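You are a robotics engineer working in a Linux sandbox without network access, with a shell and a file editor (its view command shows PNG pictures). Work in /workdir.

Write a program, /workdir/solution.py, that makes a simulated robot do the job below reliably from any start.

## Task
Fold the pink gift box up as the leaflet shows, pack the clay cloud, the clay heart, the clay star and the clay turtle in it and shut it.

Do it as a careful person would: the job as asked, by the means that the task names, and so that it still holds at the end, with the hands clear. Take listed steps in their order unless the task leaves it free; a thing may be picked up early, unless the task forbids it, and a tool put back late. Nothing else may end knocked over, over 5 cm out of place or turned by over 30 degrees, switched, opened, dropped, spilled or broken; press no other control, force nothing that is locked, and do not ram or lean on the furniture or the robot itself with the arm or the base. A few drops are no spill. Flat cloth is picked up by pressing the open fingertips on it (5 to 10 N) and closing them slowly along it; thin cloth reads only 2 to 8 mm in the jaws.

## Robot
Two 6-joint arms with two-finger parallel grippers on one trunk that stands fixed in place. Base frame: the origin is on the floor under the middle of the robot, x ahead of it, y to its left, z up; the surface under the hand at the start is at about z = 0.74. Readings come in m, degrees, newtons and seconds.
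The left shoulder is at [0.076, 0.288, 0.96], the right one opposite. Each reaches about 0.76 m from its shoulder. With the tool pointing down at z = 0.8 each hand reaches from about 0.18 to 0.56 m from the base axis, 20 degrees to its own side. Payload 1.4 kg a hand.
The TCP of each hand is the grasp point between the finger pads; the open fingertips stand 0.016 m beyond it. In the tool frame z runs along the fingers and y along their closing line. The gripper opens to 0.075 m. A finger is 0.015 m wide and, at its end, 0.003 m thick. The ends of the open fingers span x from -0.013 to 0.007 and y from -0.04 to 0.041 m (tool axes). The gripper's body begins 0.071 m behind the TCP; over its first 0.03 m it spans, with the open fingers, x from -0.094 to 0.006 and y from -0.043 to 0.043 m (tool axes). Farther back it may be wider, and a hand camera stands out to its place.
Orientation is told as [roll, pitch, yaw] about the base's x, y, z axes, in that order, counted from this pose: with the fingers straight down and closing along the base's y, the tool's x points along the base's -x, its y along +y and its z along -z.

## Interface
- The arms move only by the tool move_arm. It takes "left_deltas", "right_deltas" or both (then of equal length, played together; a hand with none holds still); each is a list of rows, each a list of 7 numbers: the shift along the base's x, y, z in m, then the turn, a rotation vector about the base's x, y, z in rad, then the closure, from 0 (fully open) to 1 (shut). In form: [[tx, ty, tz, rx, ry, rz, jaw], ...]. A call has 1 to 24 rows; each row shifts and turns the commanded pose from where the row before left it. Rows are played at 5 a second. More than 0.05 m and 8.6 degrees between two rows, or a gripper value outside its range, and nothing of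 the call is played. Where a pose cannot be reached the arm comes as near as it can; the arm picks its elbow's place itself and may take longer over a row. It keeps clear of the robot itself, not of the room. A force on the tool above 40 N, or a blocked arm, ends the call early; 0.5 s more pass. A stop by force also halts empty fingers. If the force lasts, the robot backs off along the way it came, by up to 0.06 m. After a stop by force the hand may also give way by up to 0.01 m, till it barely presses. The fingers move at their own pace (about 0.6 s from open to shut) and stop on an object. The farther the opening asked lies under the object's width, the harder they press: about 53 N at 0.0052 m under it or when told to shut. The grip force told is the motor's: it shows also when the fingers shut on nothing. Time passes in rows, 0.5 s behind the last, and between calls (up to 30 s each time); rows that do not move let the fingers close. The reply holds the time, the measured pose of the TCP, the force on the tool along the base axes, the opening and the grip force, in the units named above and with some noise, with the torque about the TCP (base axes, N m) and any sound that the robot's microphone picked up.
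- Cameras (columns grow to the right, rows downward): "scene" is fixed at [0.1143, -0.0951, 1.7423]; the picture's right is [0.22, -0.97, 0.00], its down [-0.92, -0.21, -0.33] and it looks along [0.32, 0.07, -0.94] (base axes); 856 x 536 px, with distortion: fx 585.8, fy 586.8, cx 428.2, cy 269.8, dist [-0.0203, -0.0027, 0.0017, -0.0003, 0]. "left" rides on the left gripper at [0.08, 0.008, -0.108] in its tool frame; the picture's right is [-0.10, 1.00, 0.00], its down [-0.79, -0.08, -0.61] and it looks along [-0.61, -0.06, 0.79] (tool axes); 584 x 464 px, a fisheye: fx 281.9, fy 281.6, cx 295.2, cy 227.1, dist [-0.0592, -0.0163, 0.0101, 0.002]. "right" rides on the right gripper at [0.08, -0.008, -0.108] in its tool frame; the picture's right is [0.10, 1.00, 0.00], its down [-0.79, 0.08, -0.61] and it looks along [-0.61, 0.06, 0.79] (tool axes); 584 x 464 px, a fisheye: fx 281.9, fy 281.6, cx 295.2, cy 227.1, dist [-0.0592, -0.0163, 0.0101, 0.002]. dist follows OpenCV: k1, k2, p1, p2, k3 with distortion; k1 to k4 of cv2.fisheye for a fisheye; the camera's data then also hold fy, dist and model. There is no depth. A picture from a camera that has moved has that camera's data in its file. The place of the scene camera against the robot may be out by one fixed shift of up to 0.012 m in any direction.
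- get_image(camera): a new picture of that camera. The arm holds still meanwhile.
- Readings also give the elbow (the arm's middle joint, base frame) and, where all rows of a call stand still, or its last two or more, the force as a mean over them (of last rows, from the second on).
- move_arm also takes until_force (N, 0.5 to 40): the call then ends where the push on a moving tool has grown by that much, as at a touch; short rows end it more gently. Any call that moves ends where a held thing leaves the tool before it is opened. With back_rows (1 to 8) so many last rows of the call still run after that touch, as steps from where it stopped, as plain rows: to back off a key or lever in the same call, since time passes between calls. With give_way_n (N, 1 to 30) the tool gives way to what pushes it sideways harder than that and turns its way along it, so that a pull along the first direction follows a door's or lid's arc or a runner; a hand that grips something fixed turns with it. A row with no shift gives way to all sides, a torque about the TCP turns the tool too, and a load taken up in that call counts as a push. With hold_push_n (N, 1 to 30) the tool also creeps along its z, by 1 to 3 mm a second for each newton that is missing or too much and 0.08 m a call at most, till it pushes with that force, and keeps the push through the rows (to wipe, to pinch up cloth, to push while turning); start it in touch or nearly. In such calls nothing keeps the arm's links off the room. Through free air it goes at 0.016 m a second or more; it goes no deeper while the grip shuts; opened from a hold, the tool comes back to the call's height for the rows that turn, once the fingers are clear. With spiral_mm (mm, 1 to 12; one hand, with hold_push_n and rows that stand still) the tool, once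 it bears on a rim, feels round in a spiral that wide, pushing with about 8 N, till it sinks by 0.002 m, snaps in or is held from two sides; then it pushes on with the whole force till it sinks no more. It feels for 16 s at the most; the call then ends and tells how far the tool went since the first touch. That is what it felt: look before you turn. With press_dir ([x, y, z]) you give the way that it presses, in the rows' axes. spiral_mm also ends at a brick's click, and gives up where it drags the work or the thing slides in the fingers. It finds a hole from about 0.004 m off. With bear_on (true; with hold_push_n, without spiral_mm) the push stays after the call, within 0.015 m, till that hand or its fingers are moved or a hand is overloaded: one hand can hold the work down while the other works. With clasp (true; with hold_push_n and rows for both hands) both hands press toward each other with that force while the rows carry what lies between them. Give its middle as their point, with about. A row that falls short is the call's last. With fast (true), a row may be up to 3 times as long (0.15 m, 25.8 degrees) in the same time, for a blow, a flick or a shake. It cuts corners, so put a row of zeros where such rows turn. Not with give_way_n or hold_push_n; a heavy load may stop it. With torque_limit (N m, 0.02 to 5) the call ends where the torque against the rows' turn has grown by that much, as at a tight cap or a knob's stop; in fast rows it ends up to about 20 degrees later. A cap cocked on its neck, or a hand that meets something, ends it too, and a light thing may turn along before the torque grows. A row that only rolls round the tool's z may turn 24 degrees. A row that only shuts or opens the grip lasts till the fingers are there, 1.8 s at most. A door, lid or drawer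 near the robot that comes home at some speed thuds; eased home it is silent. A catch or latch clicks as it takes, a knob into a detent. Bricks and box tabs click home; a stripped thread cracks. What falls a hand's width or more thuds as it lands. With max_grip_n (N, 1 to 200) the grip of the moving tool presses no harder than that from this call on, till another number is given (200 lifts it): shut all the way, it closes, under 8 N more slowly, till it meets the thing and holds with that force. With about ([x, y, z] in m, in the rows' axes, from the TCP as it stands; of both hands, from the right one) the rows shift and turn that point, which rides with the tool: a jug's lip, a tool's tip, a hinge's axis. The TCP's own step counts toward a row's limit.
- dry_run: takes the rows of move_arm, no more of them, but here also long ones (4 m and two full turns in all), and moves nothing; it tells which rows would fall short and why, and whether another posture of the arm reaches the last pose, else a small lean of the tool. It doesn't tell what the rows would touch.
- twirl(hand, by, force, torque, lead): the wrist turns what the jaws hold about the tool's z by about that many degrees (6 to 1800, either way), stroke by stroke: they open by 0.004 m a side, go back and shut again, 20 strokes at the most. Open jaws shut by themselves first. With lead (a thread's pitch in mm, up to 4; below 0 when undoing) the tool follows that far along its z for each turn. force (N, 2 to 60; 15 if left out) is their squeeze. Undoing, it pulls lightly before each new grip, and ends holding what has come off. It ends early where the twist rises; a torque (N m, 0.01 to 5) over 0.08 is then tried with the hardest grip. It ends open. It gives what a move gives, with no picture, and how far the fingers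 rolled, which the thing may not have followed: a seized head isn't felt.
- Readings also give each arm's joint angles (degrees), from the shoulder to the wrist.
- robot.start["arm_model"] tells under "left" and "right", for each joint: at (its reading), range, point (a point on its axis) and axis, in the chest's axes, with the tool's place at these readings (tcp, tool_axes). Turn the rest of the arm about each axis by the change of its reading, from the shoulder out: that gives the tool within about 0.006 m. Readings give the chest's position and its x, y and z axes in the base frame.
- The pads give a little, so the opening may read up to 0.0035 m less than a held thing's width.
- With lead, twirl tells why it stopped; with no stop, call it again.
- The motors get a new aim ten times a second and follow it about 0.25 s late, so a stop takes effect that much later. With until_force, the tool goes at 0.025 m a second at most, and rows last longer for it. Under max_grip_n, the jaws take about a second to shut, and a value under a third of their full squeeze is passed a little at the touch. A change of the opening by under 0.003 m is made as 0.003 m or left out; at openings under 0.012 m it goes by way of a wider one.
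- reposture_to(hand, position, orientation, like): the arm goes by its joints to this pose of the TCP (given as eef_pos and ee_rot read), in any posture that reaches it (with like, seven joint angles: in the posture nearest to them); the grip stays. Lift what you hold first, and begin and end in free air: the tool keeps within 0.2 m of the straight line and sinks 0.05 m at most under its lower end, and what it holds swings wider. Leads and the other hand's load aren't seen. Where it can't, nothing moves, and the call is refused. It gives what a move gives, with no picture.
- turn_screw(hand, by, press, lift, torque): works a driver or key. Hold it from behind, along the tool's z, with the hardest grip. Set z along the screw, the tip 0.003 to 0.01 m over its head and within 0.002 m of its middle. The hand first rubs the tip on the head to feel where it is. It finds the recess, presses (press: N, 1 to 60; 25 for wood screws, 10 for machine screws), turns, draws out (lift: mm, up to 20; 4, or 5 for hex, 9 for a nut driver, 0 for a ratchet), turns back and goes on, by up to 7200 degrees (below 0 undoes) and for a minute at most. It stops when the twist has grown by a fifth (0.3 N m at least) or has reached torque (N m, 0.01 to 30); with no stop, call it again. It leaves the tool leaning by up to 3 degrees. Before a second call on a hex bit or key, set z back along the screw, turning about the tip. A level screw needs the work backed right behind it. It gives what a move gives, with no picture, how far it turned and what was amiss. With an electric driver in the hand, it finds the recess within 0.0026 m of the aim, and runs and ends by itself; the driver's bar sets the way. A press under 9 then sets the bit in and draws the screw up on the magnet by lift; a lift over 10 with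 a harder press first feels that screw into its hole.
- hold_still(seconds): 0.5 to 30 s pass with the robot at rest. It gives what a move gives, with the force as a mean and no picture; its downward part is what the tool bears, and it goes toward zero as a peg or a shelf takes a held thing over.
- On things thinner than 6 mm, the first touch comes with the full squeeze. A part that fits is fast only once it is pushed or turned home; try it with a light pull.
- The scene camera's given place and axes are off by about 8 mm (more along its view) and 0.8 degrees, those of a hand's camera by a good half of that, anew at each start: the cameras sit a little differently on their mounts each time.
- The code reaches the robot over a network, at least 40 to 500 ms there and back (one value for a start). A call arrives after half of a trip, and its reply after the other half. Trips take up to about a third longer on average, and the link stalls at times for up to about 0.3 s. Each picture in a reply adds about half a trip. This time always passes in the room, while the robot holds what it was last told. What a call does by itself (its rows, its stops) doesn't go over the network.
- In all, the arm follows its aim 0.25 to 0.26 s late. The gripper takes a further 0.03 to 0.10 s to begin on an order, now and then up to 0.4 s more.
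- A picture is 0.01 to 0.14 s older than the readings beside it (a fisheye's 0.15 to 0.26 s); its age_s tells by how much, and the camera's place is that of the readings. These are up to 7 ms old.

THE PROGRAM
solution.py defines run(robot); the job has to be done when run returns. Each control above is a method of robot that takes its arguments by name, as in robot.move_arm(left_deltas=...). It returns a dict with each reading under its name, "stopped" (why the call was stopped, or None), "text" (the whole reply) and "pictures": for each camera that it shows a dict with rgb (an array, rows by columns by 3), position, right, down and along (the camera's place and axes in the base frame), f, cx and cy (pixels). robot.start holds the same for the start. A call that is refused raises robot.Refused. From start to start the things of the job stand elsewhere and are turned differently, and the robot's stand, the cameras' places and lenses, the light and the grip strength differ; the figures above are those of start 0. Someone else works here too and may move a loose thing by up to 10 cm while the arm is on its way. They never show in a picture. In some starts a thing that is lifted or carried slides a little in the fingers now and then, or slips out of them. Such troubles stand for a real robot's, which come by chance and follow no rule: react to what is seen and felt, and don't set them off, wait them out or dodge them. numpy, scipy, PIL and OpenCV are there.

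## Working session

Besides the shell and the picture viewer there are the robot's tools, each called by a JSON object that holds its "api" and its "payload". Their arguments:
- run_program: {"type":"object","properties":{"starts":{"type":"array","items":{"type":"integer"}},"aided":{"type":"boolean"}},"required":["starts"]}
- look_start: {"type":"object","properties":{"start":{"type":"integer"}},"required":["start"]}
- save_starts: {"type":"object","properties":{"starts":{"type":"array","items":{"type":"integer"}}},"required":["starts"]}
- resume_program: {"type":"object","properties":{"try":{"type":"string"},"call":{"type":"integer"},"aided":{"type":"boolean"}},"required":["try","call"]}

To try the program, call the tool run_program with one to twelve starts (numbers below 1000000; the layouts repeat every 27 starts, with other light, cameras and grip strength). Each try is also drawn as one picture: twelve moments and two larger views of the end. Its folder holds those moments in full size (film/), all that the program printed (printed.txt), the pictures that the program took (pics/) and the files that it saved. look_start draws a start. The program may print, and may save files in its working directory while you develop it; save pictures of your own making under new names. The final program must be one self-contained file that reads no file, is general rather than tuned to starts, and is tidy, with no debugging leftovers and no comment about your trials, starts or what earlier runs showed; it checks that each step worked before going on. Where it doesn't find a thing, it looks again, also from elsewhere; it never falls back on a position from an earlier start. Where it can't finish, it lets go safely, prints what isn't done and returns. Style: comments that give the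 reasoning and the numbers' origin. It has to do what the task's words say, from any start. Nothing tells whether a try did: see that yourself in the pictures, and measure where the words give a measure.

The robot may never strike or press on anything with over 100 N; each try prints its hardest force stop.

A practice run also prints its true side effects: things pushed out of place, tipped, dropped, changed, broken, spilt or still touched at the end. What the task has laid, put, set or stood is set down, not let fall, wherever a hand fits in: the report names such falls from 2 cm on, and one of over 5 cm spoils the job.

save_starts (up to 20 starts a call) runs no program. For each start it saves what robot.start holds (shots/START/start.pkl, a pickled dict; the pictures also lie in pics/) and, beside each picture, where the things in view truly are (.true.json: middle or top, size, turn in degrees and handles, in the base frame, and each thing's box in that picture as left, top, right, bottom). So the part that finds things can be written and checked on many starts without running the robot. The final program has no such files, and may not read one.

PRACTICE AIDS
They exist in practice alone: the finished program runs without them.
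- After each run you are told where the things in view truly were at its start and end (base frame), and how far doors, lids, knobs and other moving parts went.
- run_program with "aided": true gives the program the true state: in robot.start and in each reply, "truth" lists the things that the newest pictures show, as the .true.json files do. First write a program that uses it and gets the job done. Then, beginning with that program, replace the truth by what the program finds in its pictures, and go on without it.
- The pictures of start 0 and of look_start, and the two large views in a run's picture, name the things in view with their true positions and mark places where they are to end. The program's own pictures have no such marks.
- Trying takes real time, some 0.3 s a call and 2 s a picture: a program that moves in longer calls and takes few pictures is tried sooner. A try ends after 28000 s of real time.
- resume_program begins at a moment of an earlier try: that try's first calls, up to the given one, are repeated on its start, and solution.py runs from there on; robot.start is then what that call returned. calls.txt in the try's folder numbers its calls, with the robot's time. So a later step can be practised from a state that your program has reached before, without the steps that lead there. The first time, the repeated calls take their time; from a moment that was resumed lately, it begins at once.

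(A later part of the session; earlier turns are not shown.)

```bash
cd /workdir; cat src/g_job.py
```

```text
# ---------------------------------------------------------------------------
# The figures, and the job as a whole
# ---------------------------------------------------------------------------
YAWS = np.arange(0, 360, 15)
LOAD = [(0, 0, 0.004, 0.015)]  # a figure between the fingers, as a ball
LEANS = (0, 7, 14)  # a dome tends to squirt out of jaws that lean, so a lean costs much
FIGURE_GRIP = 12
STRADDLE = 0.066  # an opening that clears the widest figure, the cloud of 0.052 m


def grasps(places, yaws, lean):
    """Poses that have the middle of the pads at a figure's flanks, and the fingers' lowest corner on the table."""
    sin, cos = sincos(yaws)
    behind = np.interp(lean, [0, 54], [0.011, -0.002]) * np.column_stack([cos, sin, 0 * sin])
    return upright((places - behind) * [1, 1, 0] + TABLE * UP, yaws, lean) @ shift([-0.006, 0, 0])


def remoteness(places):
    """How far places are from the middle of the ground that the card sweeps as it is turned round."""
    return norm(places[..., :2] - [0.44, -0.1])


def raised(tool, height):
    """A hand that leans far is near the end of its reach, so it also draws back as it rises."""
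    level = tool[..., :3, 2] * [1, 1, 0]
    return shift(height * (UP - level * np.interp(norm(level), [0.45, 0.7], [0, 0.7])[..., None])) @ tool


def over(tool):
    """The camera is to see the figure from above, also when the hand leans."""
    return raised(tool, np.interp(tool[2, 2], [-1, -0.6], [0.05, 0.095]))


class Packer(Folder):
    def __init__(self, robot):
        super().__init__(robot)
        self.left_end = self.right_end = None  # between these the table is known to bear a figure
        self.aside = None  # at this remoteness a figure is out of the card's way
        self.left_lying = set()  # figures for which there is no better place
        self.packer = None  # the arm for which the open box has been placed
        self.set_down = set(FIGURES)  # all but those that have slipped out of a hand since

    def best_pose(self, arm, name, tools, opening, costs):
        """Of these poses at the table, the best one, and its score."""
        margins = np.min([self.margin(arm, raised(tools, height)) for height in (0.01, 0.07)]
                         + [(arm.spare(tools) + 2) / 15], 0)
        hand, figures, best = hand_balls(opening), self.figure_balls(name), (-np.inf, None)
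        other = self.other(arm)
        parked = other.balls(other.solve(parking(other))[0])
        for index in np.argsort(np.where(margins > 0, costs - margins, np.inf))[:200]:
            if margins[index] <= 0 or margins[index] - costs[index] <= best[0]:
                break
            balls = arm.balls(arm.solve(tools[index])[0], hand)
            margin = min(margins[index], apart(balls, figures) / 0.008 + 0.5 + 4 * self.fickle,
                         apart(balls, parked) / 0.04 - 1.5,
                         (self.from_room(balls[:, :3]) - balls[:, 3]).min() / 0.02,
                         self.card.clearance(balls[balls[:, 2] - balls[:, 3] > TABLE + 0.012]) / 0.009)
            if margin > 0 and margin - costs[index] > best[0]:
                best = margin - costs[index], tools[index]
        return best

    def plan_rake(self, name, arm, out, angle, pull):
        """A pose with the fingertips on the figure's far flank; out is the heading from the arm's foot to it."""
        # At the very end of reach the camera would touch the table first, unless the hand rolls.
        leans, rolls, shares, beyond = np.array(list(itertools.product(
            range(12, 66, 4), (0, -25, 25, -50, 50), (0, 0.5, 1), (0.022, 0.014, 0.008, 0.003, -0.002)))).T
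        tips, headings = self.figures[name].place - beyond[:, None] * unit(pull), out + shares * angle
        tools = upright(tips, headings + rolls, leans, headings + 180) @ shift([-0.006, 0, 0])
        costs = 40 * (0.022 - beyond) + np.abs(rolls) / 200 + leans / 150 + (1 - shares) * abs(angle) / 200
        costs[self.margin(arm, shift(pull) @ raised(tools, 0.01)) < 0] = np.inf
        return self.best_pose(arm, name, tools, 0.014, costs)[1]

    def plan_straddle(self, name, arm, out, angle, pull):
        """A pose with open fingertips just past the figure. They may graze the leaflet, so it is planned short."""
        def onward(tools, distance):
            return shift(distance * unit(tools[..., :3, 2] * [1, 1, 0])) @ tools

        leans, turns = np.array(list(itertools.product((38, 44, 50), range(-50, 51, 10)))).T
        tools = onward(upright(self.figures[name].place, out + angle + turns, leans) @ shift([-0.006, 0, 0]), 0.022)
        hands, others = [hand_balls(STRADDLE, tool) for tool in tools], self.figure_balls(name)
        free = [min(self.card.clearance(hand[hand[:, 2] > TABLE + 0.015]), apart(hand, others)) for hand in hands]
        costs = leans / 150 + np.abs(turns) / 60
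        costs[np.min([free, arm.spare(tools), self.margin(arm, shift(pull) @ raised(tools, 0.01))], 0) < 0] = np.inf
        tool = self.best_pose(arm, name, onward(tools, -0.045), STRADDLE, costs)[1]
        return None if tool is None else onward(tool, 0.045)

    def plan_drag(self, name):
        """A hand, its pose at the figure, the way to pull, and whether the fingers come down open."""
        place, others = self.figures[name].place, self.figure_balls(name)
        arm = min(self.arms, key=lambda arm: norm((place - arm.chain.foot)[:2]))
        out = np.degrees(np.arctan2(*(place - arm.chain.foot)[1::-1]))
        pulls = []
        for angle, length in itertools.product(range(-170, 181, 10), np.arange(0.04, 0.3, 0.02)):
            end = place - length * about(UP, out + angle) @ AHEAD
            path = np.column_stack([np.linspace(place, end, 12)[1:], np.full(11, Figure.radius)])
            if self.right_end < end[1] < self.left_end + 0.01 and end[0] > 0.24:
                hand = np.array([[*end + 0.08 * UP, 0.06]])
                crowded = (max(0, -self.card.clearance(path)) + max(0, -apart(path, others))
                           + 0.2 * max(0, 0.02 - apart(path[-1:], others), -self.card.clearance(hand)))
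                # An upright hand reaches 0.44 m with ease, and keeps off the stand from x = 0.3 on.
                amiss = max(0, norm((end - arm.chain.foot)[:2]) - 0.44) + 3 * max(0, 0.3 - end[0])
                pulls.append((6 * amiss + abs(angle) / 250 + length + 90 * crowded + self.fickle * self.chance.random(),
                              angle, length))
        # At the foot of leaflet or wall there is no room to come down behind a figure.
        hemmed_in = (self.from_room(place) < 0.05) != (self.chance.random() < 0.7 * self.fickle)
        for wide, (_, angle, length) in itertools.product((hemmed_in, not hemmed_in), sorted(pulls)[:40]):
            pull = -length * about(UP, out + angle) @ AHEAD
            tool = (self.plan_straddle if wide else self.plan_rake)(name, arm, out, angle, pull)
            if tool is not None:
                return arm, tool, (pull, wide)
        raise Trouble(f"no way to reach the {name}")

    def look_at(self, name, plan, opening):
        """Goes over the figure as plan(arms) tells, looks, and follows it if it is elsewhere; gives the last plan."""
        arm, tool, more = plan(self.arms)
        self.park(self.other(arm))
        for number in range(4):
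            before = self.figures[name].place
            self.travel(arm, over(tool), opening)
            self.figures[name].spread = 0.05
            if name not in self.look(arm, strict=False):
                self.missing.add(name)
                raise Trouble(f"the {name} is not where it was seen")
            if number and norm(self.figures[name].place - before) < 0.012:
                return arm, shift(self.figures[name].place - before) @ tool, more
            arm, tool, more = plan([arm])
            if norm(gap(over(tool), arm.tool) * [1, 1, 1, 0.03, 0.03, 0.03]) < 0.03:
                return arm, tool, more
        raise Trouble(f"the {name} does not stay where it was seen")

    def drag(self, name):
        """Draws a figure nearer. Fingertips a little apart keep it between them; a rolled hand rakes with them shut."""
        arm, tool, (pull, wide) = self.look_at(name, lambda arms: self.plan_drag(name), 0.045)
        before, tines = self.figures[name].place.copy(), 0.014 * (abs(tool[2, 1]) < 0.1)
        self.move({arm: Aim(raised(tool, 0.028), opening=STRADDLE if wide else tines)}, rest=1)
        self.settle(arm, 0.002)
        self.loosely(arm, [Aim(shift(0.015 * UP) @ tool), Aim(tool, -2.5 * UP)], step=0.006, rest=2)
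        if wide:
            # Closing on its far half, the fingers squeeze the figure out toward the robot, or hold it.
            arm.wanted_opening = tines
            self.loosely(arm, arm.aim, rest=6, max_grip_n=FIGURE_GRIP)
        pulling = 1.5 * unit(pull) - 2.5 * UP
        self.loosely(arm, [Aim(tool, pulling), Aim(shift(pull) @ tool, pulling)], step=0.008)
        if arm.opening > 0.02:
            self.jaws(arm, STRADDLE)
        self.figures[name].place[:2] += pull[:2]
        self.figures[name].spread = 0.05
        end = shift(pull) @ tool
        self.loosely(arm, Aim(shift(0.03 * UP) @ end))
        if arm.spare(over(end)) > 0:
            self.loosely(arm, Aim(over(end), opening=0.045))
        self.believe(self.card, 0.005)
        self.look(arm, strict=False)
        if (self.figures[name].place - before) @ unit(pull) < 0.2 * norm(pull):
            raise Trouble(f"the {name} has not come along")

    def plan_grasp(self, name, arm, lean):
        figure = self.figures[name]
        turns = np.abs((YAWS - np.degrees(np.arctan2(*-arm.tool[1::-1, 0])) + 180) % 360 - 180) / 900
        costs = [figure.awkwardness(yaw) for yaw in YAWS] + turns + self.fickle * self.chance.random(len(YAWS))
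        return self.best_pose(arm, name, grasps(figure.place, YAWS, lean), 0.07, costs)

    def plan_carry(self, name, spots, costs, arms):
        """A hand, a grasp, and where it sets the figure down; it leans alike both times, so the figure lands flat."""
        places, yaws, plans = np.repeat(spots, len(YAWS[::2]), 0), np.tile(YAWS[::2], len(spots)), []
        for arm, lean in itertools.product(arms, LEANS):
            first, grasp = self.plan_grasp(name, arm, lean)
            if grasp is not None:
                second, down = self.best_pose(arm, name, grasps(places, yaws, lean), 0.048,
                                              np.repeat(costs, len(YAWS[::2])))
                if down is not None:
                    plans.append((first + second - lean / 14, arm, grasp, down))
        if not plans:
            raise Trouble(f"no way to carry the {name}")
        return max(plans, key=lambda plan: plan[0])[1:]

    def carry(self, name, targets):
        """Takes a figure to the best of the spots that targets() gives with their costs."""
        def within_reach():
            return max(self.plan_grasp(name, arm, lean)[0] - lean / 14 for arm in self.arms for lean in LEANS) > -0.5

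        for left in range(6, -1, -1):
            try:
                if within_reach() or not left:
                    arm, grasp, down = self.look_at(name, lambda arms: self.plan_carry(name, *targets(), arms), 0.07)
                    break
            except Trouble:
                # A near look may show that it is just too far out after all.
                if within_reach() or not left:
                    raise
            self.drag(name)
        self.move({arm: Aim(raised(grasp, 0.022))}, rest=1)
        self.settle(arm, 0.002)
        self.touch_down(arm, grasp)
        self.taken.add(name)
        self.set_down.discard(name)
        try:
            self.jaws(arm, 0, max_grip_n=FIGURE_GRIP)
            self.wait(0.7)
            self.check_figure(arm, name)
            self.move({arm: Aim(raised(grasp, 0.03))})
            self.check_figure(arm, name)
            inside = self.in_box(down[:3, 3])
            self.travel(arm, raised(down, 0.07 if inside else 0.03), load=LOAD)
            self.check_figure(arm, name)
            self.settle(arm, 0.003)
            self.touch_down(arm, shift(CARD * inside * UP) @ down)
            self.jaws(arm, min(OPEN, arm.opening + 0.014))
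            self.set_down.add(name)
        finally:
            self.taken.discard(name)
            self.figures[name].place[:2], self.figures[name].spread = apply(arm.tool, TIP)[:2], 0.05
        self.move({arm: [Aim(raised(down, 0.025)), Aim(over(down))]})
        self.look(arm, strict=False)

    def touch_down(self, arm, tool):
        """The figures are domes, and are held only at their very foot; so the fingertips stay pressed on the table."""
        self.loosely(arm, [Aim(raised(tool, 0.008)), Aim(tool), Aim(tool, -4 * UP)], step=0.004, rest=1)

    @staticmethod
    def check_figure(arm, name):
        if not 0.012 < arm.opening < 0.06:
            raise Trouble(f"the {name} is not in the {arm.name} hand")

    def way_room(self, places):
        """By how much figures here would be out of the card's way; a blank that lies askew is also turned straight."""
        x, y, heading = flat_place(self.card.frame)
        swept = np.vstack([self.card.at(place_at(x, y, turn)).rims() for turn in np.linspace(heading, 0, 10)])
        return np.minimum(remoteness(places) - self.aside, cdist(places[:, :2], swept[:, :2]).min(1) - Figure.radius)

    def put_aside(self, name):
        """The card needs the whole middle of the table. A hand takes the figure as far from that as it can."""
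        def targets():
            spots = np.array(list(itertools.product(np.arange(0.24, 0.55, 0.025), np.arange(
                self.left_end, self.right_end, -0.025), [TABLE + FIGURE_HEIGHT / 2])))
            others = cdist(spots, self.figure_balls(name)[:, :3]).min(1, initial=1)
            card = np.array([self.card.clearance(np.array([[*spot, 0]])) for spot in spots])
            # Short of that, any place will do from which the left hand can take it on; also the box's floor.
            on_floor = (np.abs(apply(inverse(self.card.frame), spots)[:, :2]) < 0.05).all(1)
            there = self.way_room(spots) > 0.02
            onward = (spots[:, 1] > self.figures[name].place[1] + 0.03) & (spots[:, 0] < 0.5)
            free = (others > 0.062) & ((card > 0.04) | on_floor) & (self.from_room(spots) > 0.055) & (there | onward)
            if not free.any():
                self.left_lying.add(name)
                raise Trouble(f"no free place for the {name}")
            far = 4 * np.maximum(0, norm((spots - self.left.chain.foot)[:, :2]) - 0.42)
            costs = np.where(there, 3 * (remoteness(spots).max() - remoteness(spots)), 0.75 + far) + 0.7 * spots[:, 0]
            return spots[free], costs[free]

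        targets()
        self.carry(name, targets)

    def pack(self, name):
        shape = self.shape()
        corners = np.array([(x, y, FIGURE_HEIGHT / 2) for x in (-0.028, 0.03) for y in (-0.031, 0.031)])
        arm = self.arms[int(self.figures[name].place[1] < 0)]
        if name not in self.packed() and (arm is not self.packer or self.fickle):
            tips = np.array([[0, -0.03, 0.01], [0, 0.03, 0.01], [0, 0, 0.09]])
            ways = [Way(arm, upright(tips, yaw, lean), [shape] * 3, 0.045, ["floor"])
                    for yaw in range(0, 360, 30) for lean in (0, 12)]
            # The lid leans back far, and a hand has to get at the figures beside it.
            self.bring(self.choose(ways, slides=self.any_slides(), berth=0.08))
            self.packer = arm
        self.let_go()

        def targets():
            around = np.array(list(itertools.product((-0.007, 0, 0.007), (-0.007, 0, 0.007), [0])))
            spots = apply(self.card.frame, np.vstack(corners[:, None] + around))
            others = cdist(spots, self.figure_balls(name)[:, :3]).min(1, initial=1)
            # The corners far from the hand are filled first, and well out, so that room is left for the rest.
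            costs = 2 * (spots - self.card.frame[:3, 3]) @ unit(self.figures[name].place - self.card.frame[:3, 3]) \
                - 12 * norm((spots - self.card.frame[:3, 3])[:, :2]) + 40 * np.maximum(0, 0.055 - others)
            return spots[others > 0.04], costs[others > 0.04]

        self.carry(name, targets)


SETBACKS = Trouble, ValueError, LookupError  # a fit or a plan that has nothing to go on raises one of the latter two


class Job(Packer):
    def __init__(self, robot):
        super().__init__(robot)
        self.tries, self.failures = collections.Counter(), collections.Counter()  # by the name of the step

    def views(self, arm):
        """Poses from which a hand sees the table from several sides, and then whatever stands at its back."""
        s = arm.side
        return [upright([0.4, 0.12 * s, 0.93], 0, 20), upright([0.38, 0.13 * s, 0.85], -65 * s, 20),
                upright([0.4, 0.08 * s, 0.86], 0, 35, 90 * s), upright([0.4, 0.05 * s, 0.86], -20 * s, 0),
                upright([0.42, 0.08 * s, 0.98], 12 * s, 52), upright([0.42, 0.3 * s, 0.98], -8 * s, 52)]

    def survey(self):
        """Finds blank, figures and leaflet. The blank's known cut also shows how the arms' readings err."""
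        self.park(*self.arms)
        pictures = [self.picture(None)]
        for arm in self.arms:
            for tool in self.views(arm):
                self.travel(arm, tool, OPEN)
                pictures.append(self.picture(arm))
            self.park(arm)
            self.mount_camera(arm, [picture for picture in pictures if picture.arm is arm])
        self.find_blank(pictures[:2] + pictures[7:] + pictures[2:7])
        for picture in pictures:
            self.spot_figures(picture)
        self.bounds(self.find_leaflet(pictures), pictures)

    def search(self):
        """Looks for missing figures from other places each time, since card, leaflet or arm may have hidden them."""
        for arm in self.arms:
            self.park(self.other(arm))
            for x, y in itertools.product((0.31, 0.44), (0.04, 0.24)):
                tip = np.array([x, arm.side * y, 0.95]) + self.chance.uniform(-0.04, 0.04, 3)
                with contextlib.suppress(Trouble):
                    if self.missing:
                        self.travel(arm, upright(tip, self.chance.uniform(-60, 60), self.chance.uniform(0, 25)), OPEN)
                        self.look(arm, strict=False)

    def bounds(self, printed, pictures):
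        """Room and table go at least as far to the left as the things on it, and the leaflet's print."""
        figures, rims = self.figure_balls()[:, 1], self.card.rims()[:, 1]
        left = max(*figures + 0.06, *printed[:, 1], *rims + 0.03)
        # A figure is kept 0.06 m off that end, or half as far where the table is narrow.
        self.left_end = min(0.41, left - np.interp(left, [0.22, 0.3], [0.03, 0.06]))
        self.room[1] = max(self.room[1], left)
        self.right_end = min(*figures - 0.005, *rims - 0.025)
        self.table = self.find_edge(pictures, self.right_end), left
        # The card reaches 0.33 m from its floor's middle; a narrow table has no place so far from it.
        self.aside = min(0.38, left + 0.03)
        if self.leaflet is not None and self.leaflet[0][0, 1] < -0.7:
            self.room[0] = min(-0.45, self.right_end - 0.04)  # the leaflet has its back to a wall

    def withdraw(self):
        """Takes the load off both hands, lowers the card or a figure to what is under it, and lets everything go."""
        holder, self.holder = self.holder, None
        for arm in sorted(self.arms, key=lambda arm: bool(holder) and arm is holder.arm):
            with contextlib.suppress(Trouble):
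                self.move({arm: Aim(arm.tool, opening=arm.wanted_opening)})
                if holder and arm is holder.arm:
                    self.move({arm: Aim(self.card.frames[holder.wall] @ holder.grip)})
                elif arm.wanted_opening == 0 and arm.opening > 0.016:
                    self.move({arm: Aim(shift((TABLE - apply(arm.tool, TIP)[2]) * UP) @ arm.tool)}, until_force=8)
            with contextlib.suppress(Trouble):
                if arm.wanted_opening < arm.opening - 0.001 or apply(arm.tool, TIP)[2] < TABLE + 0.07 \
                        or self.card and self.card.clearance(arm.balls()) < 0.012:
                    self.open_and_leave(arm)
                arm.rebase()

    def in_turn(self, step, way):
        """The figures in their order along y; one that is far out or hard to get may need the others gone first."""
        def rank(name):
            place = self.figures[name].place
            far = min(norm((place - arm.chain.foot)[:2]) for arm in self.arms) > 0.6
            return self.failures[step.format(name)] // 2, far, way * place[1]

        return sorted(self.figures, key=rank)

    def next_step(self):
        """What the card and the figures call for next, in the leaflet's order: its name, the deed, and its creases."""
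        if self.card is None:
            return "finding the things", self.survey, []
        angles = self.card.angles
        if self.missing:
            return "finding the " + " and the ".join(sorted(self.missing)), self.search, []
        if max(angles.values()) < 10:
            for name in self.in_turn("putting the {} aside", -1):
                if self.way_room(self.figures[name].place[None]) < 0 and name not in self.left_lying:
                    return f"putting the {name} aside", lambda: self.put_aside(name), []
        if not self.locked:
            low, high = sorted(SIDES, key=angles.get)
            if angles[high] < 45 and angles[low] < SCOOPED:
                return "raising the first side", self.first_side, SIDES
            for name in (high, low):
                # A side that leans out lifts its ears into the rim's way; but after some tries it has to do.
                fussy = self.tries[f"raising the {name}"] < 4 and (
                    angles["front"] < 20 or self.failures["rolling the front over"] > 2)
                if angles[name] < (79 if fussy else 68):
                    return f"raising the {name}", lambda: self.side(name), SIDES
        flat_back = angles["back"] < 20 and max(angles[name] for name in WINGS) < 45
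        ears = [name for name in FOLDS if name.endswith("ear") and angles[name] < (83 if "back" in name else 66)]
        if ears and flat_back:
            return f"folding {len(ears)} ears", lambda: self.ears(ears), [*ears, *SIDES]
        if not self.locked:
            if angles["front"] < 20:
                return "raising the front", self.raise_front, ["front"]
            return "rolling the front over", self.front, ["front", "rim", "inner"]
        if not self.taken:
            if flat_back:
                return "raising the back", self.back, ["back", *BACK_EARS]
            for name in WINGS:
                if angles[name] < (86 if angles["flap"] < 45 else 75):
                    return f"bending the {name}", lambda: self.wing(name), [name, "back", "lid"]
            if angles["flap"] < 60:
                return "bending the flap", self.flap, ["flap", "back", "lid"]
            for name in self.in_turn("packing the {}", 1):
                if not self.in_box(self.figures[name].place) or name not in self.set_down:
                    return f"packing the {name}", lambda: self.pack(name), []
            self.taken = set(FIGURES)
        if angles["back"] + angles["lid"] < INSIDE - 3:
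            return "shutting the lid", self.shut, ["back", "lid", "flap"]
        if angles["back"] + angles["lid"] < 177:
            return "pressing the lid home", self.press_lid, ["back", "lid"]
        return None

    def work(self):
        """Does the job; gives the step that could not be done, if any."""
        tries, failures = self.tries, self.failures
        while step := self.next_step():
            name, deed, creases = step
            if tries[name] >= 10 or failures[name] >= 7:
                return name
            self.fickle = 0.12 * min(failures[name], 4)
            tries[name] += 1
            try:
                deed()
            except Again:
                continue
            except SETBACKS as trouble:
                failures[name] += 1
                print(f"Trouble in {name}: {trouble}")
                self.withdraw()
                if self.card:
                    self.believe(self.card, 0.02, creases, 30)
                    with contextlib.suppress(*SETBACKS):
                        self.look_round()
        return None


def run(robot):
    job = Job(robot)
    try:
        undone = job.work()
    finally:
        job.withdraw()
        with contextlib.suppress(Trouble):
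            job.park(*job.arms)
    print(f"Not done: {undone}, and what follows it." if undone else "The box is folded, packed and shut.")
```

```bash
cd /workdir; cat dev/rl.py; ls runs/076_start139; cat runs/076_start139/printed.txt | tail -40; cat dev/x_log.py
```

```text
# helpers for real-run logs
import pickle,sys,time,types,glob
for f in sorted(glob.glob('/workdir/src/[a-g]_*.py')): exec(compile(open(f).read(),f,'exec'))
np.set_printoptions(suppress=True,linewidth=200,precision=2)
class Loader(pickle.Unpickler):
    def persistent_load(s,n): return globals()[n]
def load(p): return Loader(open(p,'rb')).load()
def rundir(r): return r if r.startswith('/') else '/workdir/runs/'+r
def logs(r):
    L=load(rundir(r)+'/log.pkl'); F=sorted(glob.glob(rundir(r)+'/pics/*.png'),key=lambda p:int(p.split('/')[-1].split('_')[0]))
    for e,f in zip(L['looks'][::-1],F[::-1]): e['file']=f
    return L
def start(r): return pickle.load(open('/workdir/shots/%d/start.pkl'%(int(r.split('start' if 'start' in r else 'tw')[1])%27),'rb'))
def job(r,n=None):
    ns=sorted(int(p.split('job')[-1][:-4]) for p in glob.glob(rundir(r)+'/job*.pkl')); n=max(k for k in ns if n is None or k<=n)
    return load(rundir(r)+'/job%d.pkl'%n)
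def pic(S,r,e):
    for a in S.arms: a.joints,a.goal,a.offsets,mount,a.opening,a.wanted_opening=e['arms'][a.name]
    p=dict(e['pic'])
    if 'rgb' not in p: p['rgb']=cv2.imread(e['file'])[...,::-1].copy()
    P=Picture(p,{'left':S.left,'right':S.right}.get(e['cam']),np.vstack([a.balls() for a in S.arms if a.name!=e['cam']])); P.entry=e; return P
def draw(S,p,state=None,tag=''):
    state=S.state if state is None else state
    im=p.rgb[...,::-1].copy(); e=Edges(S.card_of(state),S.camera(p,state)[0],p)
    if len(e.panels):
        m=e.find(np.full(len(e.panels),2.5))
        for c,f,x in zip(e.centres,e.free,m): cv2.circle(im,tuple((c*16).astype(int)),18,((0,200,0) if f else (255,128,0)) if abs(x)<2.5 else (0,0,255),-1,cv2.LINE_AA,4)
    im=cv2.resize(im,(584,464)); cv2.putText(im,'%d %s'%(p.entry['n'],tag),(4,18),0,.6,(0,255,255),2); return im
def sheet(ims,path='/workdir/pics/a.jpg',cols=3,scale=1):
    ims=ims+[0*ims[0]]*(-len(ims)%cols); im=np.vstack([np.hstack(ims[i:i+cols]) for i in range(0,len(ims),cols)]); cv2.imwrite(path,cv2.resize(im,None,fx=scale,fy=scale,interpolation=cv2.INTER_AREA))
def show(r,ns,scale=.8,cols=3):
    L=logs(r); ims=[]
    for e in L['looks']:
        if e['n'] in ns:
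            S=job(r,max(e['n'],60)) if not r.startswith('/') else Job(types.SimpleNamespace(start=start(r))); p=pic(S,r,e)
            for a in S.arms: a.mount=e['arms'][a.name][3]
            ims.append(draw(S,p,e.get('post',S.state)))
    sheet(ims,scale=scale,cols=cols)
def moves(r,a,b,hand):
    for m in logs(r)['moves']:
        if a<=m['n']<=b:
            R=m['r']; T,F,pt,op,off=m['aim'][hand]; q=np.radians(R[hand+'_joint angles'] if hand+'_joint angles' in R else R[hand+'_joints'])[Chain.REAL]
            ch=Chain(start(r)['arm_model'][hand],np.array(start(r)['chest position'])); tool=pose(Rotation.from_euler('xyz',R[hand+'_ee_rot'],degrees=True).as_matrix()@TOOL_DOWN,R[hand+'_eef_pos']); tool=ch.forward(ch.solve(tool)[0]+off)[0]
            print(m['n'],'/'.join(m['by'][-2:]),'tip',((apply(tool,TIP)-[0,0,TABLE])*1e3).round(),'off',((apply(tool,TIP)-apply(T,TIP))*1e3).round(),'z',tool[:3,2],'q',np.degrees(q).round(),'F',F.round(),R[hand+'_contact_force'],'op %.1f'%(R[hand+'_opening']*1e3),'g',R[hand+'_gripper_force'])
def fingers(r,a,b,hand,truth=True):
    """both fingertips in the box's true axes (mm)"""
    L=logs(r); ch=Chain(start(r)['arm_model'][hand],np.array(start(r)['chest position']))
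    for m in L['moves']:
        if a<=m['n']<=b:
            R=m['r']; T,F,pt,op,off=m['aim'][hand]; tool=pose(Rotation.from_euler('xyz',R[hand+'_ee_rot'],degrees=True).as_matrix()@TOOL_DOWN,R[hand+'_eef_pos']); tool=ch.forward(ch.solve(tool)[0]+off)[0]
            e=([e for e in L['looks'] if 'place' in e['truth']][:1]+[e for e in L['looks'] if e['n']<=m['n'] and 'place' in e['truth']])[-1]; B=inverse(place_at(*e['truth']['place']) if truth else m['card'][0]); o=R[hand+'_opening']
            f=lambda t,o: sorted([tuple((apply(B@t,TIP+[0,s*o/2,0])*1e3).round().astype(int).tolist()) for s in (1,-1)])
            print(m['n'],m['by'][-1],*f(tool,o),'aim',*f(T,op),'F',(B[:3,:3]@F).round(1),(-B[:3,:3]@R[hand+'_contact_force']).round(1),'op %.1f'%(o*1e3),'g',R[hand+'_gripper_force'])
calls.txt
film
film.png
job0.pkl
job101.pkl
job127.pkl
job150.pkl
job190.pkl
job230.pkl
job260.pkl
job286.pkl
job316.pkl
job346.pkl
job377.pkl
job408.pkl
job41.pkl
job439.pkl
job505.pkl
job544.pkl
job56.pkl
job577.pkl
job596.pkl
job630.pkl
job666.pkl
job691.pkl
job712.pkl
job734.pkl
job763.pkl
job777.pkl
job831.pkl
job84.pkl
log.pkl
log.txt
pics
printed.txt
solution.py
Trouble in raising the first side: the blank slips off the finger
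Trouble in raising the left side: no way to reach it
Trouble in packing the heart: stopped in row 19 (left hand): the held thing left the tool; the commanded pose is now the measured 
The box is folded, packed and shut.


# ---- development logging ----
import pickle, builtins, os, traceback, time
np.set_printoptions(suppress=True,linewidth=200,precision=3)
GUARD=globals().get('GUARD',True); LOG=globals().get('LOG','log.txt'); STOP=globals().get('STOP',None); RESUME=globals().get('RESUME',None); SAVE=globals().get('SAVE','')
def log(*a): builtins.print(*a,file=open(LOG,'a'))
def print(*a):
    log(*a)
    if LOG=='log.txt': builtins.print(' '.join(map(str,a))[:130])
TRUE_={'front wall':'front','wall top':'rim','inner wall':'inner','back wall':'back','lid flap':'flap','left lid wing':'left wing','right lid wing':'right wing'}
def short(k): return ''.join(w[0] for w in k.split()) if ' ' in k else k
def parse(T):
    out={'angles':{},'figs':{}}
    for t in T or ():
        n=t['name']
        if n=='pink gift box': out['place']=np.array([*t['centre'][:2],(t['yaw']+270)%360-180]); out['tilt']=t['tilt']
        elif n.startswith('clay'): out['figs'][n[5:]]=np.array(t['centre']); out.setdefault('yaws',{})[n[5:]]=(t['yaw'],t.get('tilt'))
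        elif 'now' in t: out['angles'][TRUE_.get(n[14:],n[14:])]=t['now']
    return out
class Counted:
    def __init__(s,robot,n=0): s.r=robot; s.n=n; s.start=robot.start; s.Refused=robot.Refused; s.clock=0; s.truth=None; s.moves=[]; s.job=None
    def __getattr__(s,k):
        def f(**kw):
            s.n+=1; r=getattr(s.r,k)(**kw); s.clock=r.get('clock',s.clock)
            if k=='get_image': s.truth=r.get('truth'); s.pic={a:b for a,b in r['pictures'][kw['camera']].items() if a!='rgb' or SAVE}
            elif k!='dry_run':
                ex={a:b for a,b in r.items() if not a.startswith(('left_','right_','chest','left joints','right joints')) and a not in('text','clock','truth','pictures','stops so far') and not a.startswith(('stopped in','head pan','hardest press')) and b}
                if ex: log('   !!',s.n,str(ex)[:300])
                fr=[f.name for f in traceback.extract_stack()[:-1] if f.name not in('play','move','work','run','<lambda>','f','<module>')][-3:]
                s.moves.append(dict(n=s.n,clock=s.clock,by=fr,r={a:b for a,b in r.items() if a.startswith(('left_','right_'))},card=s.job.card and (s.job.card.frame,s.job.card.angles),aim={a.name:(a.aim.tool,a.force,a.point,a.wanted_opening,a.offsets) for a in s.job.arms}))
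            return r
        return f
LOOKS=[]
_picture=Sight.picture
def picture(s,arm,pic=None):
    p=_picture(s,arm,pic); r=s.robot; p.truth=parse(r.truth)
    p.entry=dict(n=r.n,cam=arm.name if arm else 'scene',pic=r.pic,truth=p.truth,arms={a.name:(a.joints,a.goal,a.offsets,a.mount,a.opening,a.wanted_opening) for a in s.arms}); LOOKS.append(p.entry); return p
Sight.picture=picture
def errors(s,T):
    d=flat_place(s.card.frame)-T.get('place',flat_place(s.card.frame)); d[2]=(d[2]+180)%360-180
    return d,{k:s.card.angles[k]-v for k,v in T['angles'].items()}
_fit=Sight.fit_all; FITS=[]
def fit(s,*a): FITS.append(_fit(s,*a)); return FITS[-1]
Sight.fit_all=fit
_study=Sight.study
def study(s,ps,*a):
    p=ps[0]; p.entry['prior']=(s.state.copy(),s.covariance.copy()); p.entry['held']=bool(s.holder); p.entry['with']=[q.entry['n'] for q in ps]; FITS.clear(); ok=_study(s,ps,*a); T=dict(angles={})
    for q in ps[::-1]: T['angles'].update(q.truth['angles']); T.update({k:v for k,v in q.truth.items() if k!='angles'})
    d,da=errors(s,T); p.entry['post']=s.state.copy(); f=max(FITS,key=lambda f:f.score)
    log('   look',s.robot.n,''.join(q.entry['cam'][0] for q in ps),'BAD' if not ok else 'ok' if f.good else 'fair','%d/%d'%(f.right,f.wrong),*(['x%d'%len(FITS)] if len(FITS)>1 else []),(d*[1e3,1e3,1]).round().astype(int),*(['tilt',T['tilt']] if T.get('tilt',0)>1 else []),' '.join('%s=%.0f%+.0f'%(short(k),T['angles'][k],v) for k,v in da.items() if abs(v)>4.5))
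    return ok
Sight.study=study
_choose=Worker.choose
def choose(s,*a,**k):
    t=time.time(); p=_choose(s,*a,**k); w,h=p.way,p.helper
    log('   plan',getattr(w,'name',''),w.arm.name,flat_place(p.frame).round(2),'score %.2f'%p.score,h and (h.wall,round(h.cost,2)),'%.1fs'%(time.time()-t)); return p
Worker.choose=choose
_allows=Worker.robot_allows
def allows(s,*a):
    ok=_allows(s,*a)
    if not ok: log('   refused by dry run')
    return ok
Worker.robot_allows=allows
def peek(s,arm,tag):
    s.robot.get_image(camera=arm.name if arm else 'scene'); T=parse(s.robot.truth); LOOKS.append(dict(n=s.robot.n,cam=arm.name if arm else 'scene',pic=s.robot.pic,truth=T,arms={a.name:(a.joints,a.goal,a.offsets,a.mount,a.opening,a.wanted_opening) for a in s.arms}))
    d,da=errors(s,T); log('   peek',s.robot.n,tag,(d*[1e3,1e3,1]).round().astype(int),'tilt',T.get('tilt'),' '.join('%s=%.0f'%(short(k),v) for k,v in sorted(T['angles'].items()) if abs(v)>3))
if globals().get('PEEK'):
    def wrap(cls,name,when):
        f=getattr(cls,name)
        def g(s,*a,**k):
            if name=='wait':
                f(s,*a,**k)
                if a[0]>=DWELL: peek(s,s.holder and s.other(s.holder.arm) if 'crease' in [x.name for x in traceback.extract_stack()] else s.holder and s.holder.arm,'dwell')
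                return
            peek(s,a[0],name); return f(s,*a,**k)
        setattr(cls,name,g)
    wrap(Worker,'clamp',0); wrap(Rig,'wait',1)
if globals().get('STEERPEEK'):
    _steer=Rig.steer
    def steer(s,arm,*a,**k):
        f=_steer(s,arm,*a,**k); peek(s,arm,'steer'); return f
    Rig.steer=steer
    _loosely=Rig.loosely
    def loosely(s,arm,*a,**k):
        _loosely(s,arm,*a,**k)
        if traceback.extract_stack()[-2].name=='lock': peek(s,arm,'squeeze op %.1f g %.1f'%(arm.opening*1e3,arm.grip))
    Rig.loosely=loosely
    _off=Worker.lift_off
    def off(s,arm,*more):
        if traceback.extract_stack()[-2].name in('lock','shut'): peek(s,arm,'off')
        _off(s,arm,*more)
    Worker.lift_off=off
    _leave=Worker.open_and_leave
    def leave(s,arm):
        if 'front' in [x.name for x in traceback.extract_stack()]: peek(s,arm,'leave')
        _leave(s,arm)
    Worker.open_and_leave=leave
if globals().get('MOVEPEEK'):
    _move=Rig.move
    def move(s,paths,*a,**k):
        _move(s,paths,*a,**k); st=[x.name for x in traceback.extract_stack()[-3:-1]]
        if st[1] in MOVEPEEK or st[1]=='loosely' and st[0] in MOVEPEEK: peek(s,None,'move')
    Rig.move=move
_check=Packer.check_figure
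def check(s,arm,name):
    T=parse(s.robot.truth); line=traceback.extract_stack()[-2].lineno; first=getattr(s,'lastcheck',1e9)>=line; s.lastcheck=line
    if first and name in T['figs']:
        y=np.degrees(np.arctan2(*arm.tool[1::-1,1])); s.graspline='   grasp %d %s %s rel %.0f lean %.0f tilt %s at %s tipz %.1f op'%(s.robot.n,name,arm.name,(y-T['yaws'][name][0])%180,np.degrees(np.arccos(-arm.tool[2,2])),T['yaws'][name][1],(apply(inverse(arm.tool),T['figs'][name])*1e3).round(1),(apply(arm.tool,TIP)[2]-TABLE)*1e3)
    elif first: s.graspline='   grasp ?'
    log(s.graspline if first else '      then','%.1f g %.0f'%(arm.opening*1e3,arm.grip)); _check(arm,name)
Packer.check_figure=check
_rebase=Arm.rebase
def rebase(s):
    miss=gap(s.chain.forward(s.goal)[0],s.reading)
    if norm(miss*[1,1,1,.2,.2,.2])>.008: log('   rebase',JOB.robot.n,s.name,(miss[:3]*1e3).round(),np.degrees(miss[3:]).round(1))
    _rebase(s)
Arm.rebase=rebase
_withdraw=Job.withdraw; TROUBLES=[]
def withdraw(s):
    e=sys.exc_info()
    if e[2]: TROUBLES.append(1); log('   at',s.robot.n,[(f.name,f.lineno) for f in traceback.extract_tb(e[2])[1:]])
    _withdraw(s)
Job.withdraw=withdraw
import sys
_next=Job.next_step
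def dump(s): pickle.dump(dict(looks=LOOKS,moves=s.robot.moves),open(SAVE+'log.pkl','wb'))
def next_step(s):
    step=_next(s); r=s.robot; T=parse(r.truth)
    if s.card:
        log('  state',flat_place(s.card.frame).round(3),' '.join('%s=%.0f'%(short(k),a) for k,a in s.card.angles.items() if abs(a)>3))
        if step and ('aside' in step[0] or 'pack' in step[0] or 'first' in step[0]):
            for e in LOOKS: T['figs'].update(e['truth']['figs'])
            log('  figs',' '.join('%s %s%s'%(k,(f.place[:2]*1e3).round().astype(int),((f.place-T['figs'].get(k,f.place))[:2]*1e3).round().astype(int)) for k,f in s.figures.items()))
        if len(LOOKS)==13 and not RESUME: log('  survey',(errors(s,LOOKS[0]['truth'])[0]*[1e3,1e3,1]).round(),'leaflet',s.leaflet and (np.array([s.leaflet[1][0],[s.leaflet[1][0,0],s.leaflet[1][1,1]]])@s.leaflet[0]).ravel().round(2),'left_end %.2f'%s.left_end,[np.degrees(a.offsets).round(1).tolist() for a in s.arms])
    log('STEP',r.n,'t=%.0f'%r.clock,step and step[0]); dump(s)
    s.robot=None; pickle.dump(s,open(SAVE+'job%d.pkl'%r.n,'wb')) if not SAVE else None; s.robot=r
    if STOP and step and STOP(s,r,step[0]): print('DEV STOP before',step[0]); raise SystemExit_
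    return step
Job.next_step=next_step
class Loader(pickle.Unpickler):
    def find_class(s,m,n): return globals()[n] if n in('Job','Arm','Chain','Card','Figure','Way','Stance') else super().find_class(m,n)
def _reduce(s):
    return dict.fromkeys,([],),None
class Saver(pickle.Pickler):
    def persistent_id(s,o): return o.__name__ if isinstance(o,type) and o.__name__ in('Job','Arm','Chain','Card','Figure','Way','Stance') else None
Loader.persistent_load=lambda s,n: globals()[n]
_dump=pickle.dump
class pickle_:
    load=staticmethod(lambda f: Loader(f).load()); dump=staticmethod(lambda o,f: Saver(f).dump(o))
pickle=pickle_
_init=Job.__init__
def init(s,robot):
    global RESUME
    if isinstance(RESUME,list):
        def dist(c):
            L=[m for m in pickle.load(open('/workdir/runs/%s/log.pkl'%c[0],'rb'))['moves'] if m['n']<=c[1]][-1]
            return abs(L['clock']-robot.start['clock'])/100+sum(norm(np.subtract(L['r'][k],robot.start[k])) for k in('left_eef_pos','right_eef_pos'))*10
        RESUME=min(RESUME,key=dist); log('resumed',RESUME)
    if RESUME:
        s.__dict__.update(pickle.load(open('/workdir/runs/%s/job%d.pkl'%RESUME,'rb')).__dict__); s.robot=Counted(robot,RESUME[1])
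        s.fickle=0
        for a in s.arms if not getattr(s,'mid',None) else (): a.doubts=[1,1/2,1/3]
    else: _init(s,Counted(robot))
    s.robot.job=s; globals()['JOB']=s
Job.__init__=init
_lock=Folder.lock
def lock(s,arm,stance):
    r=s.robot; s.mid=(arm,stance); log('MID',r.n); s.robot=None
    if not SAVE: pickle.dump(s,open('job%d.pkl'%r.n,'wb'))
    s.robot=r; s.mid=None; _lock(s,arm,stance)
Folder.lock=lock
_next2=Job.next_step
def next2(s):
    if getattr(s,'mid',None): m=s.mid; return 'rolling the front over',lambda: s.lock(*m),['front','rim','inner']
    return _next2(s)
Job.next_step=next2
_run=run
class SystemExit_(Exception): pass
def run(robot):
    try: _run(robot)
    except SystemExit_: pass
    except Exception: print(traceback.format_exc()[-1200:])
    dump(JOB)
if globals().get('NOPACK'):
    _next3=Job.next_step
    def next3(s):
        if s.card and s.locked and s.card.angles['flap']>60: s.taken=set(FIGURES)
        return _next3(s)
    Job.next_step=next3
```

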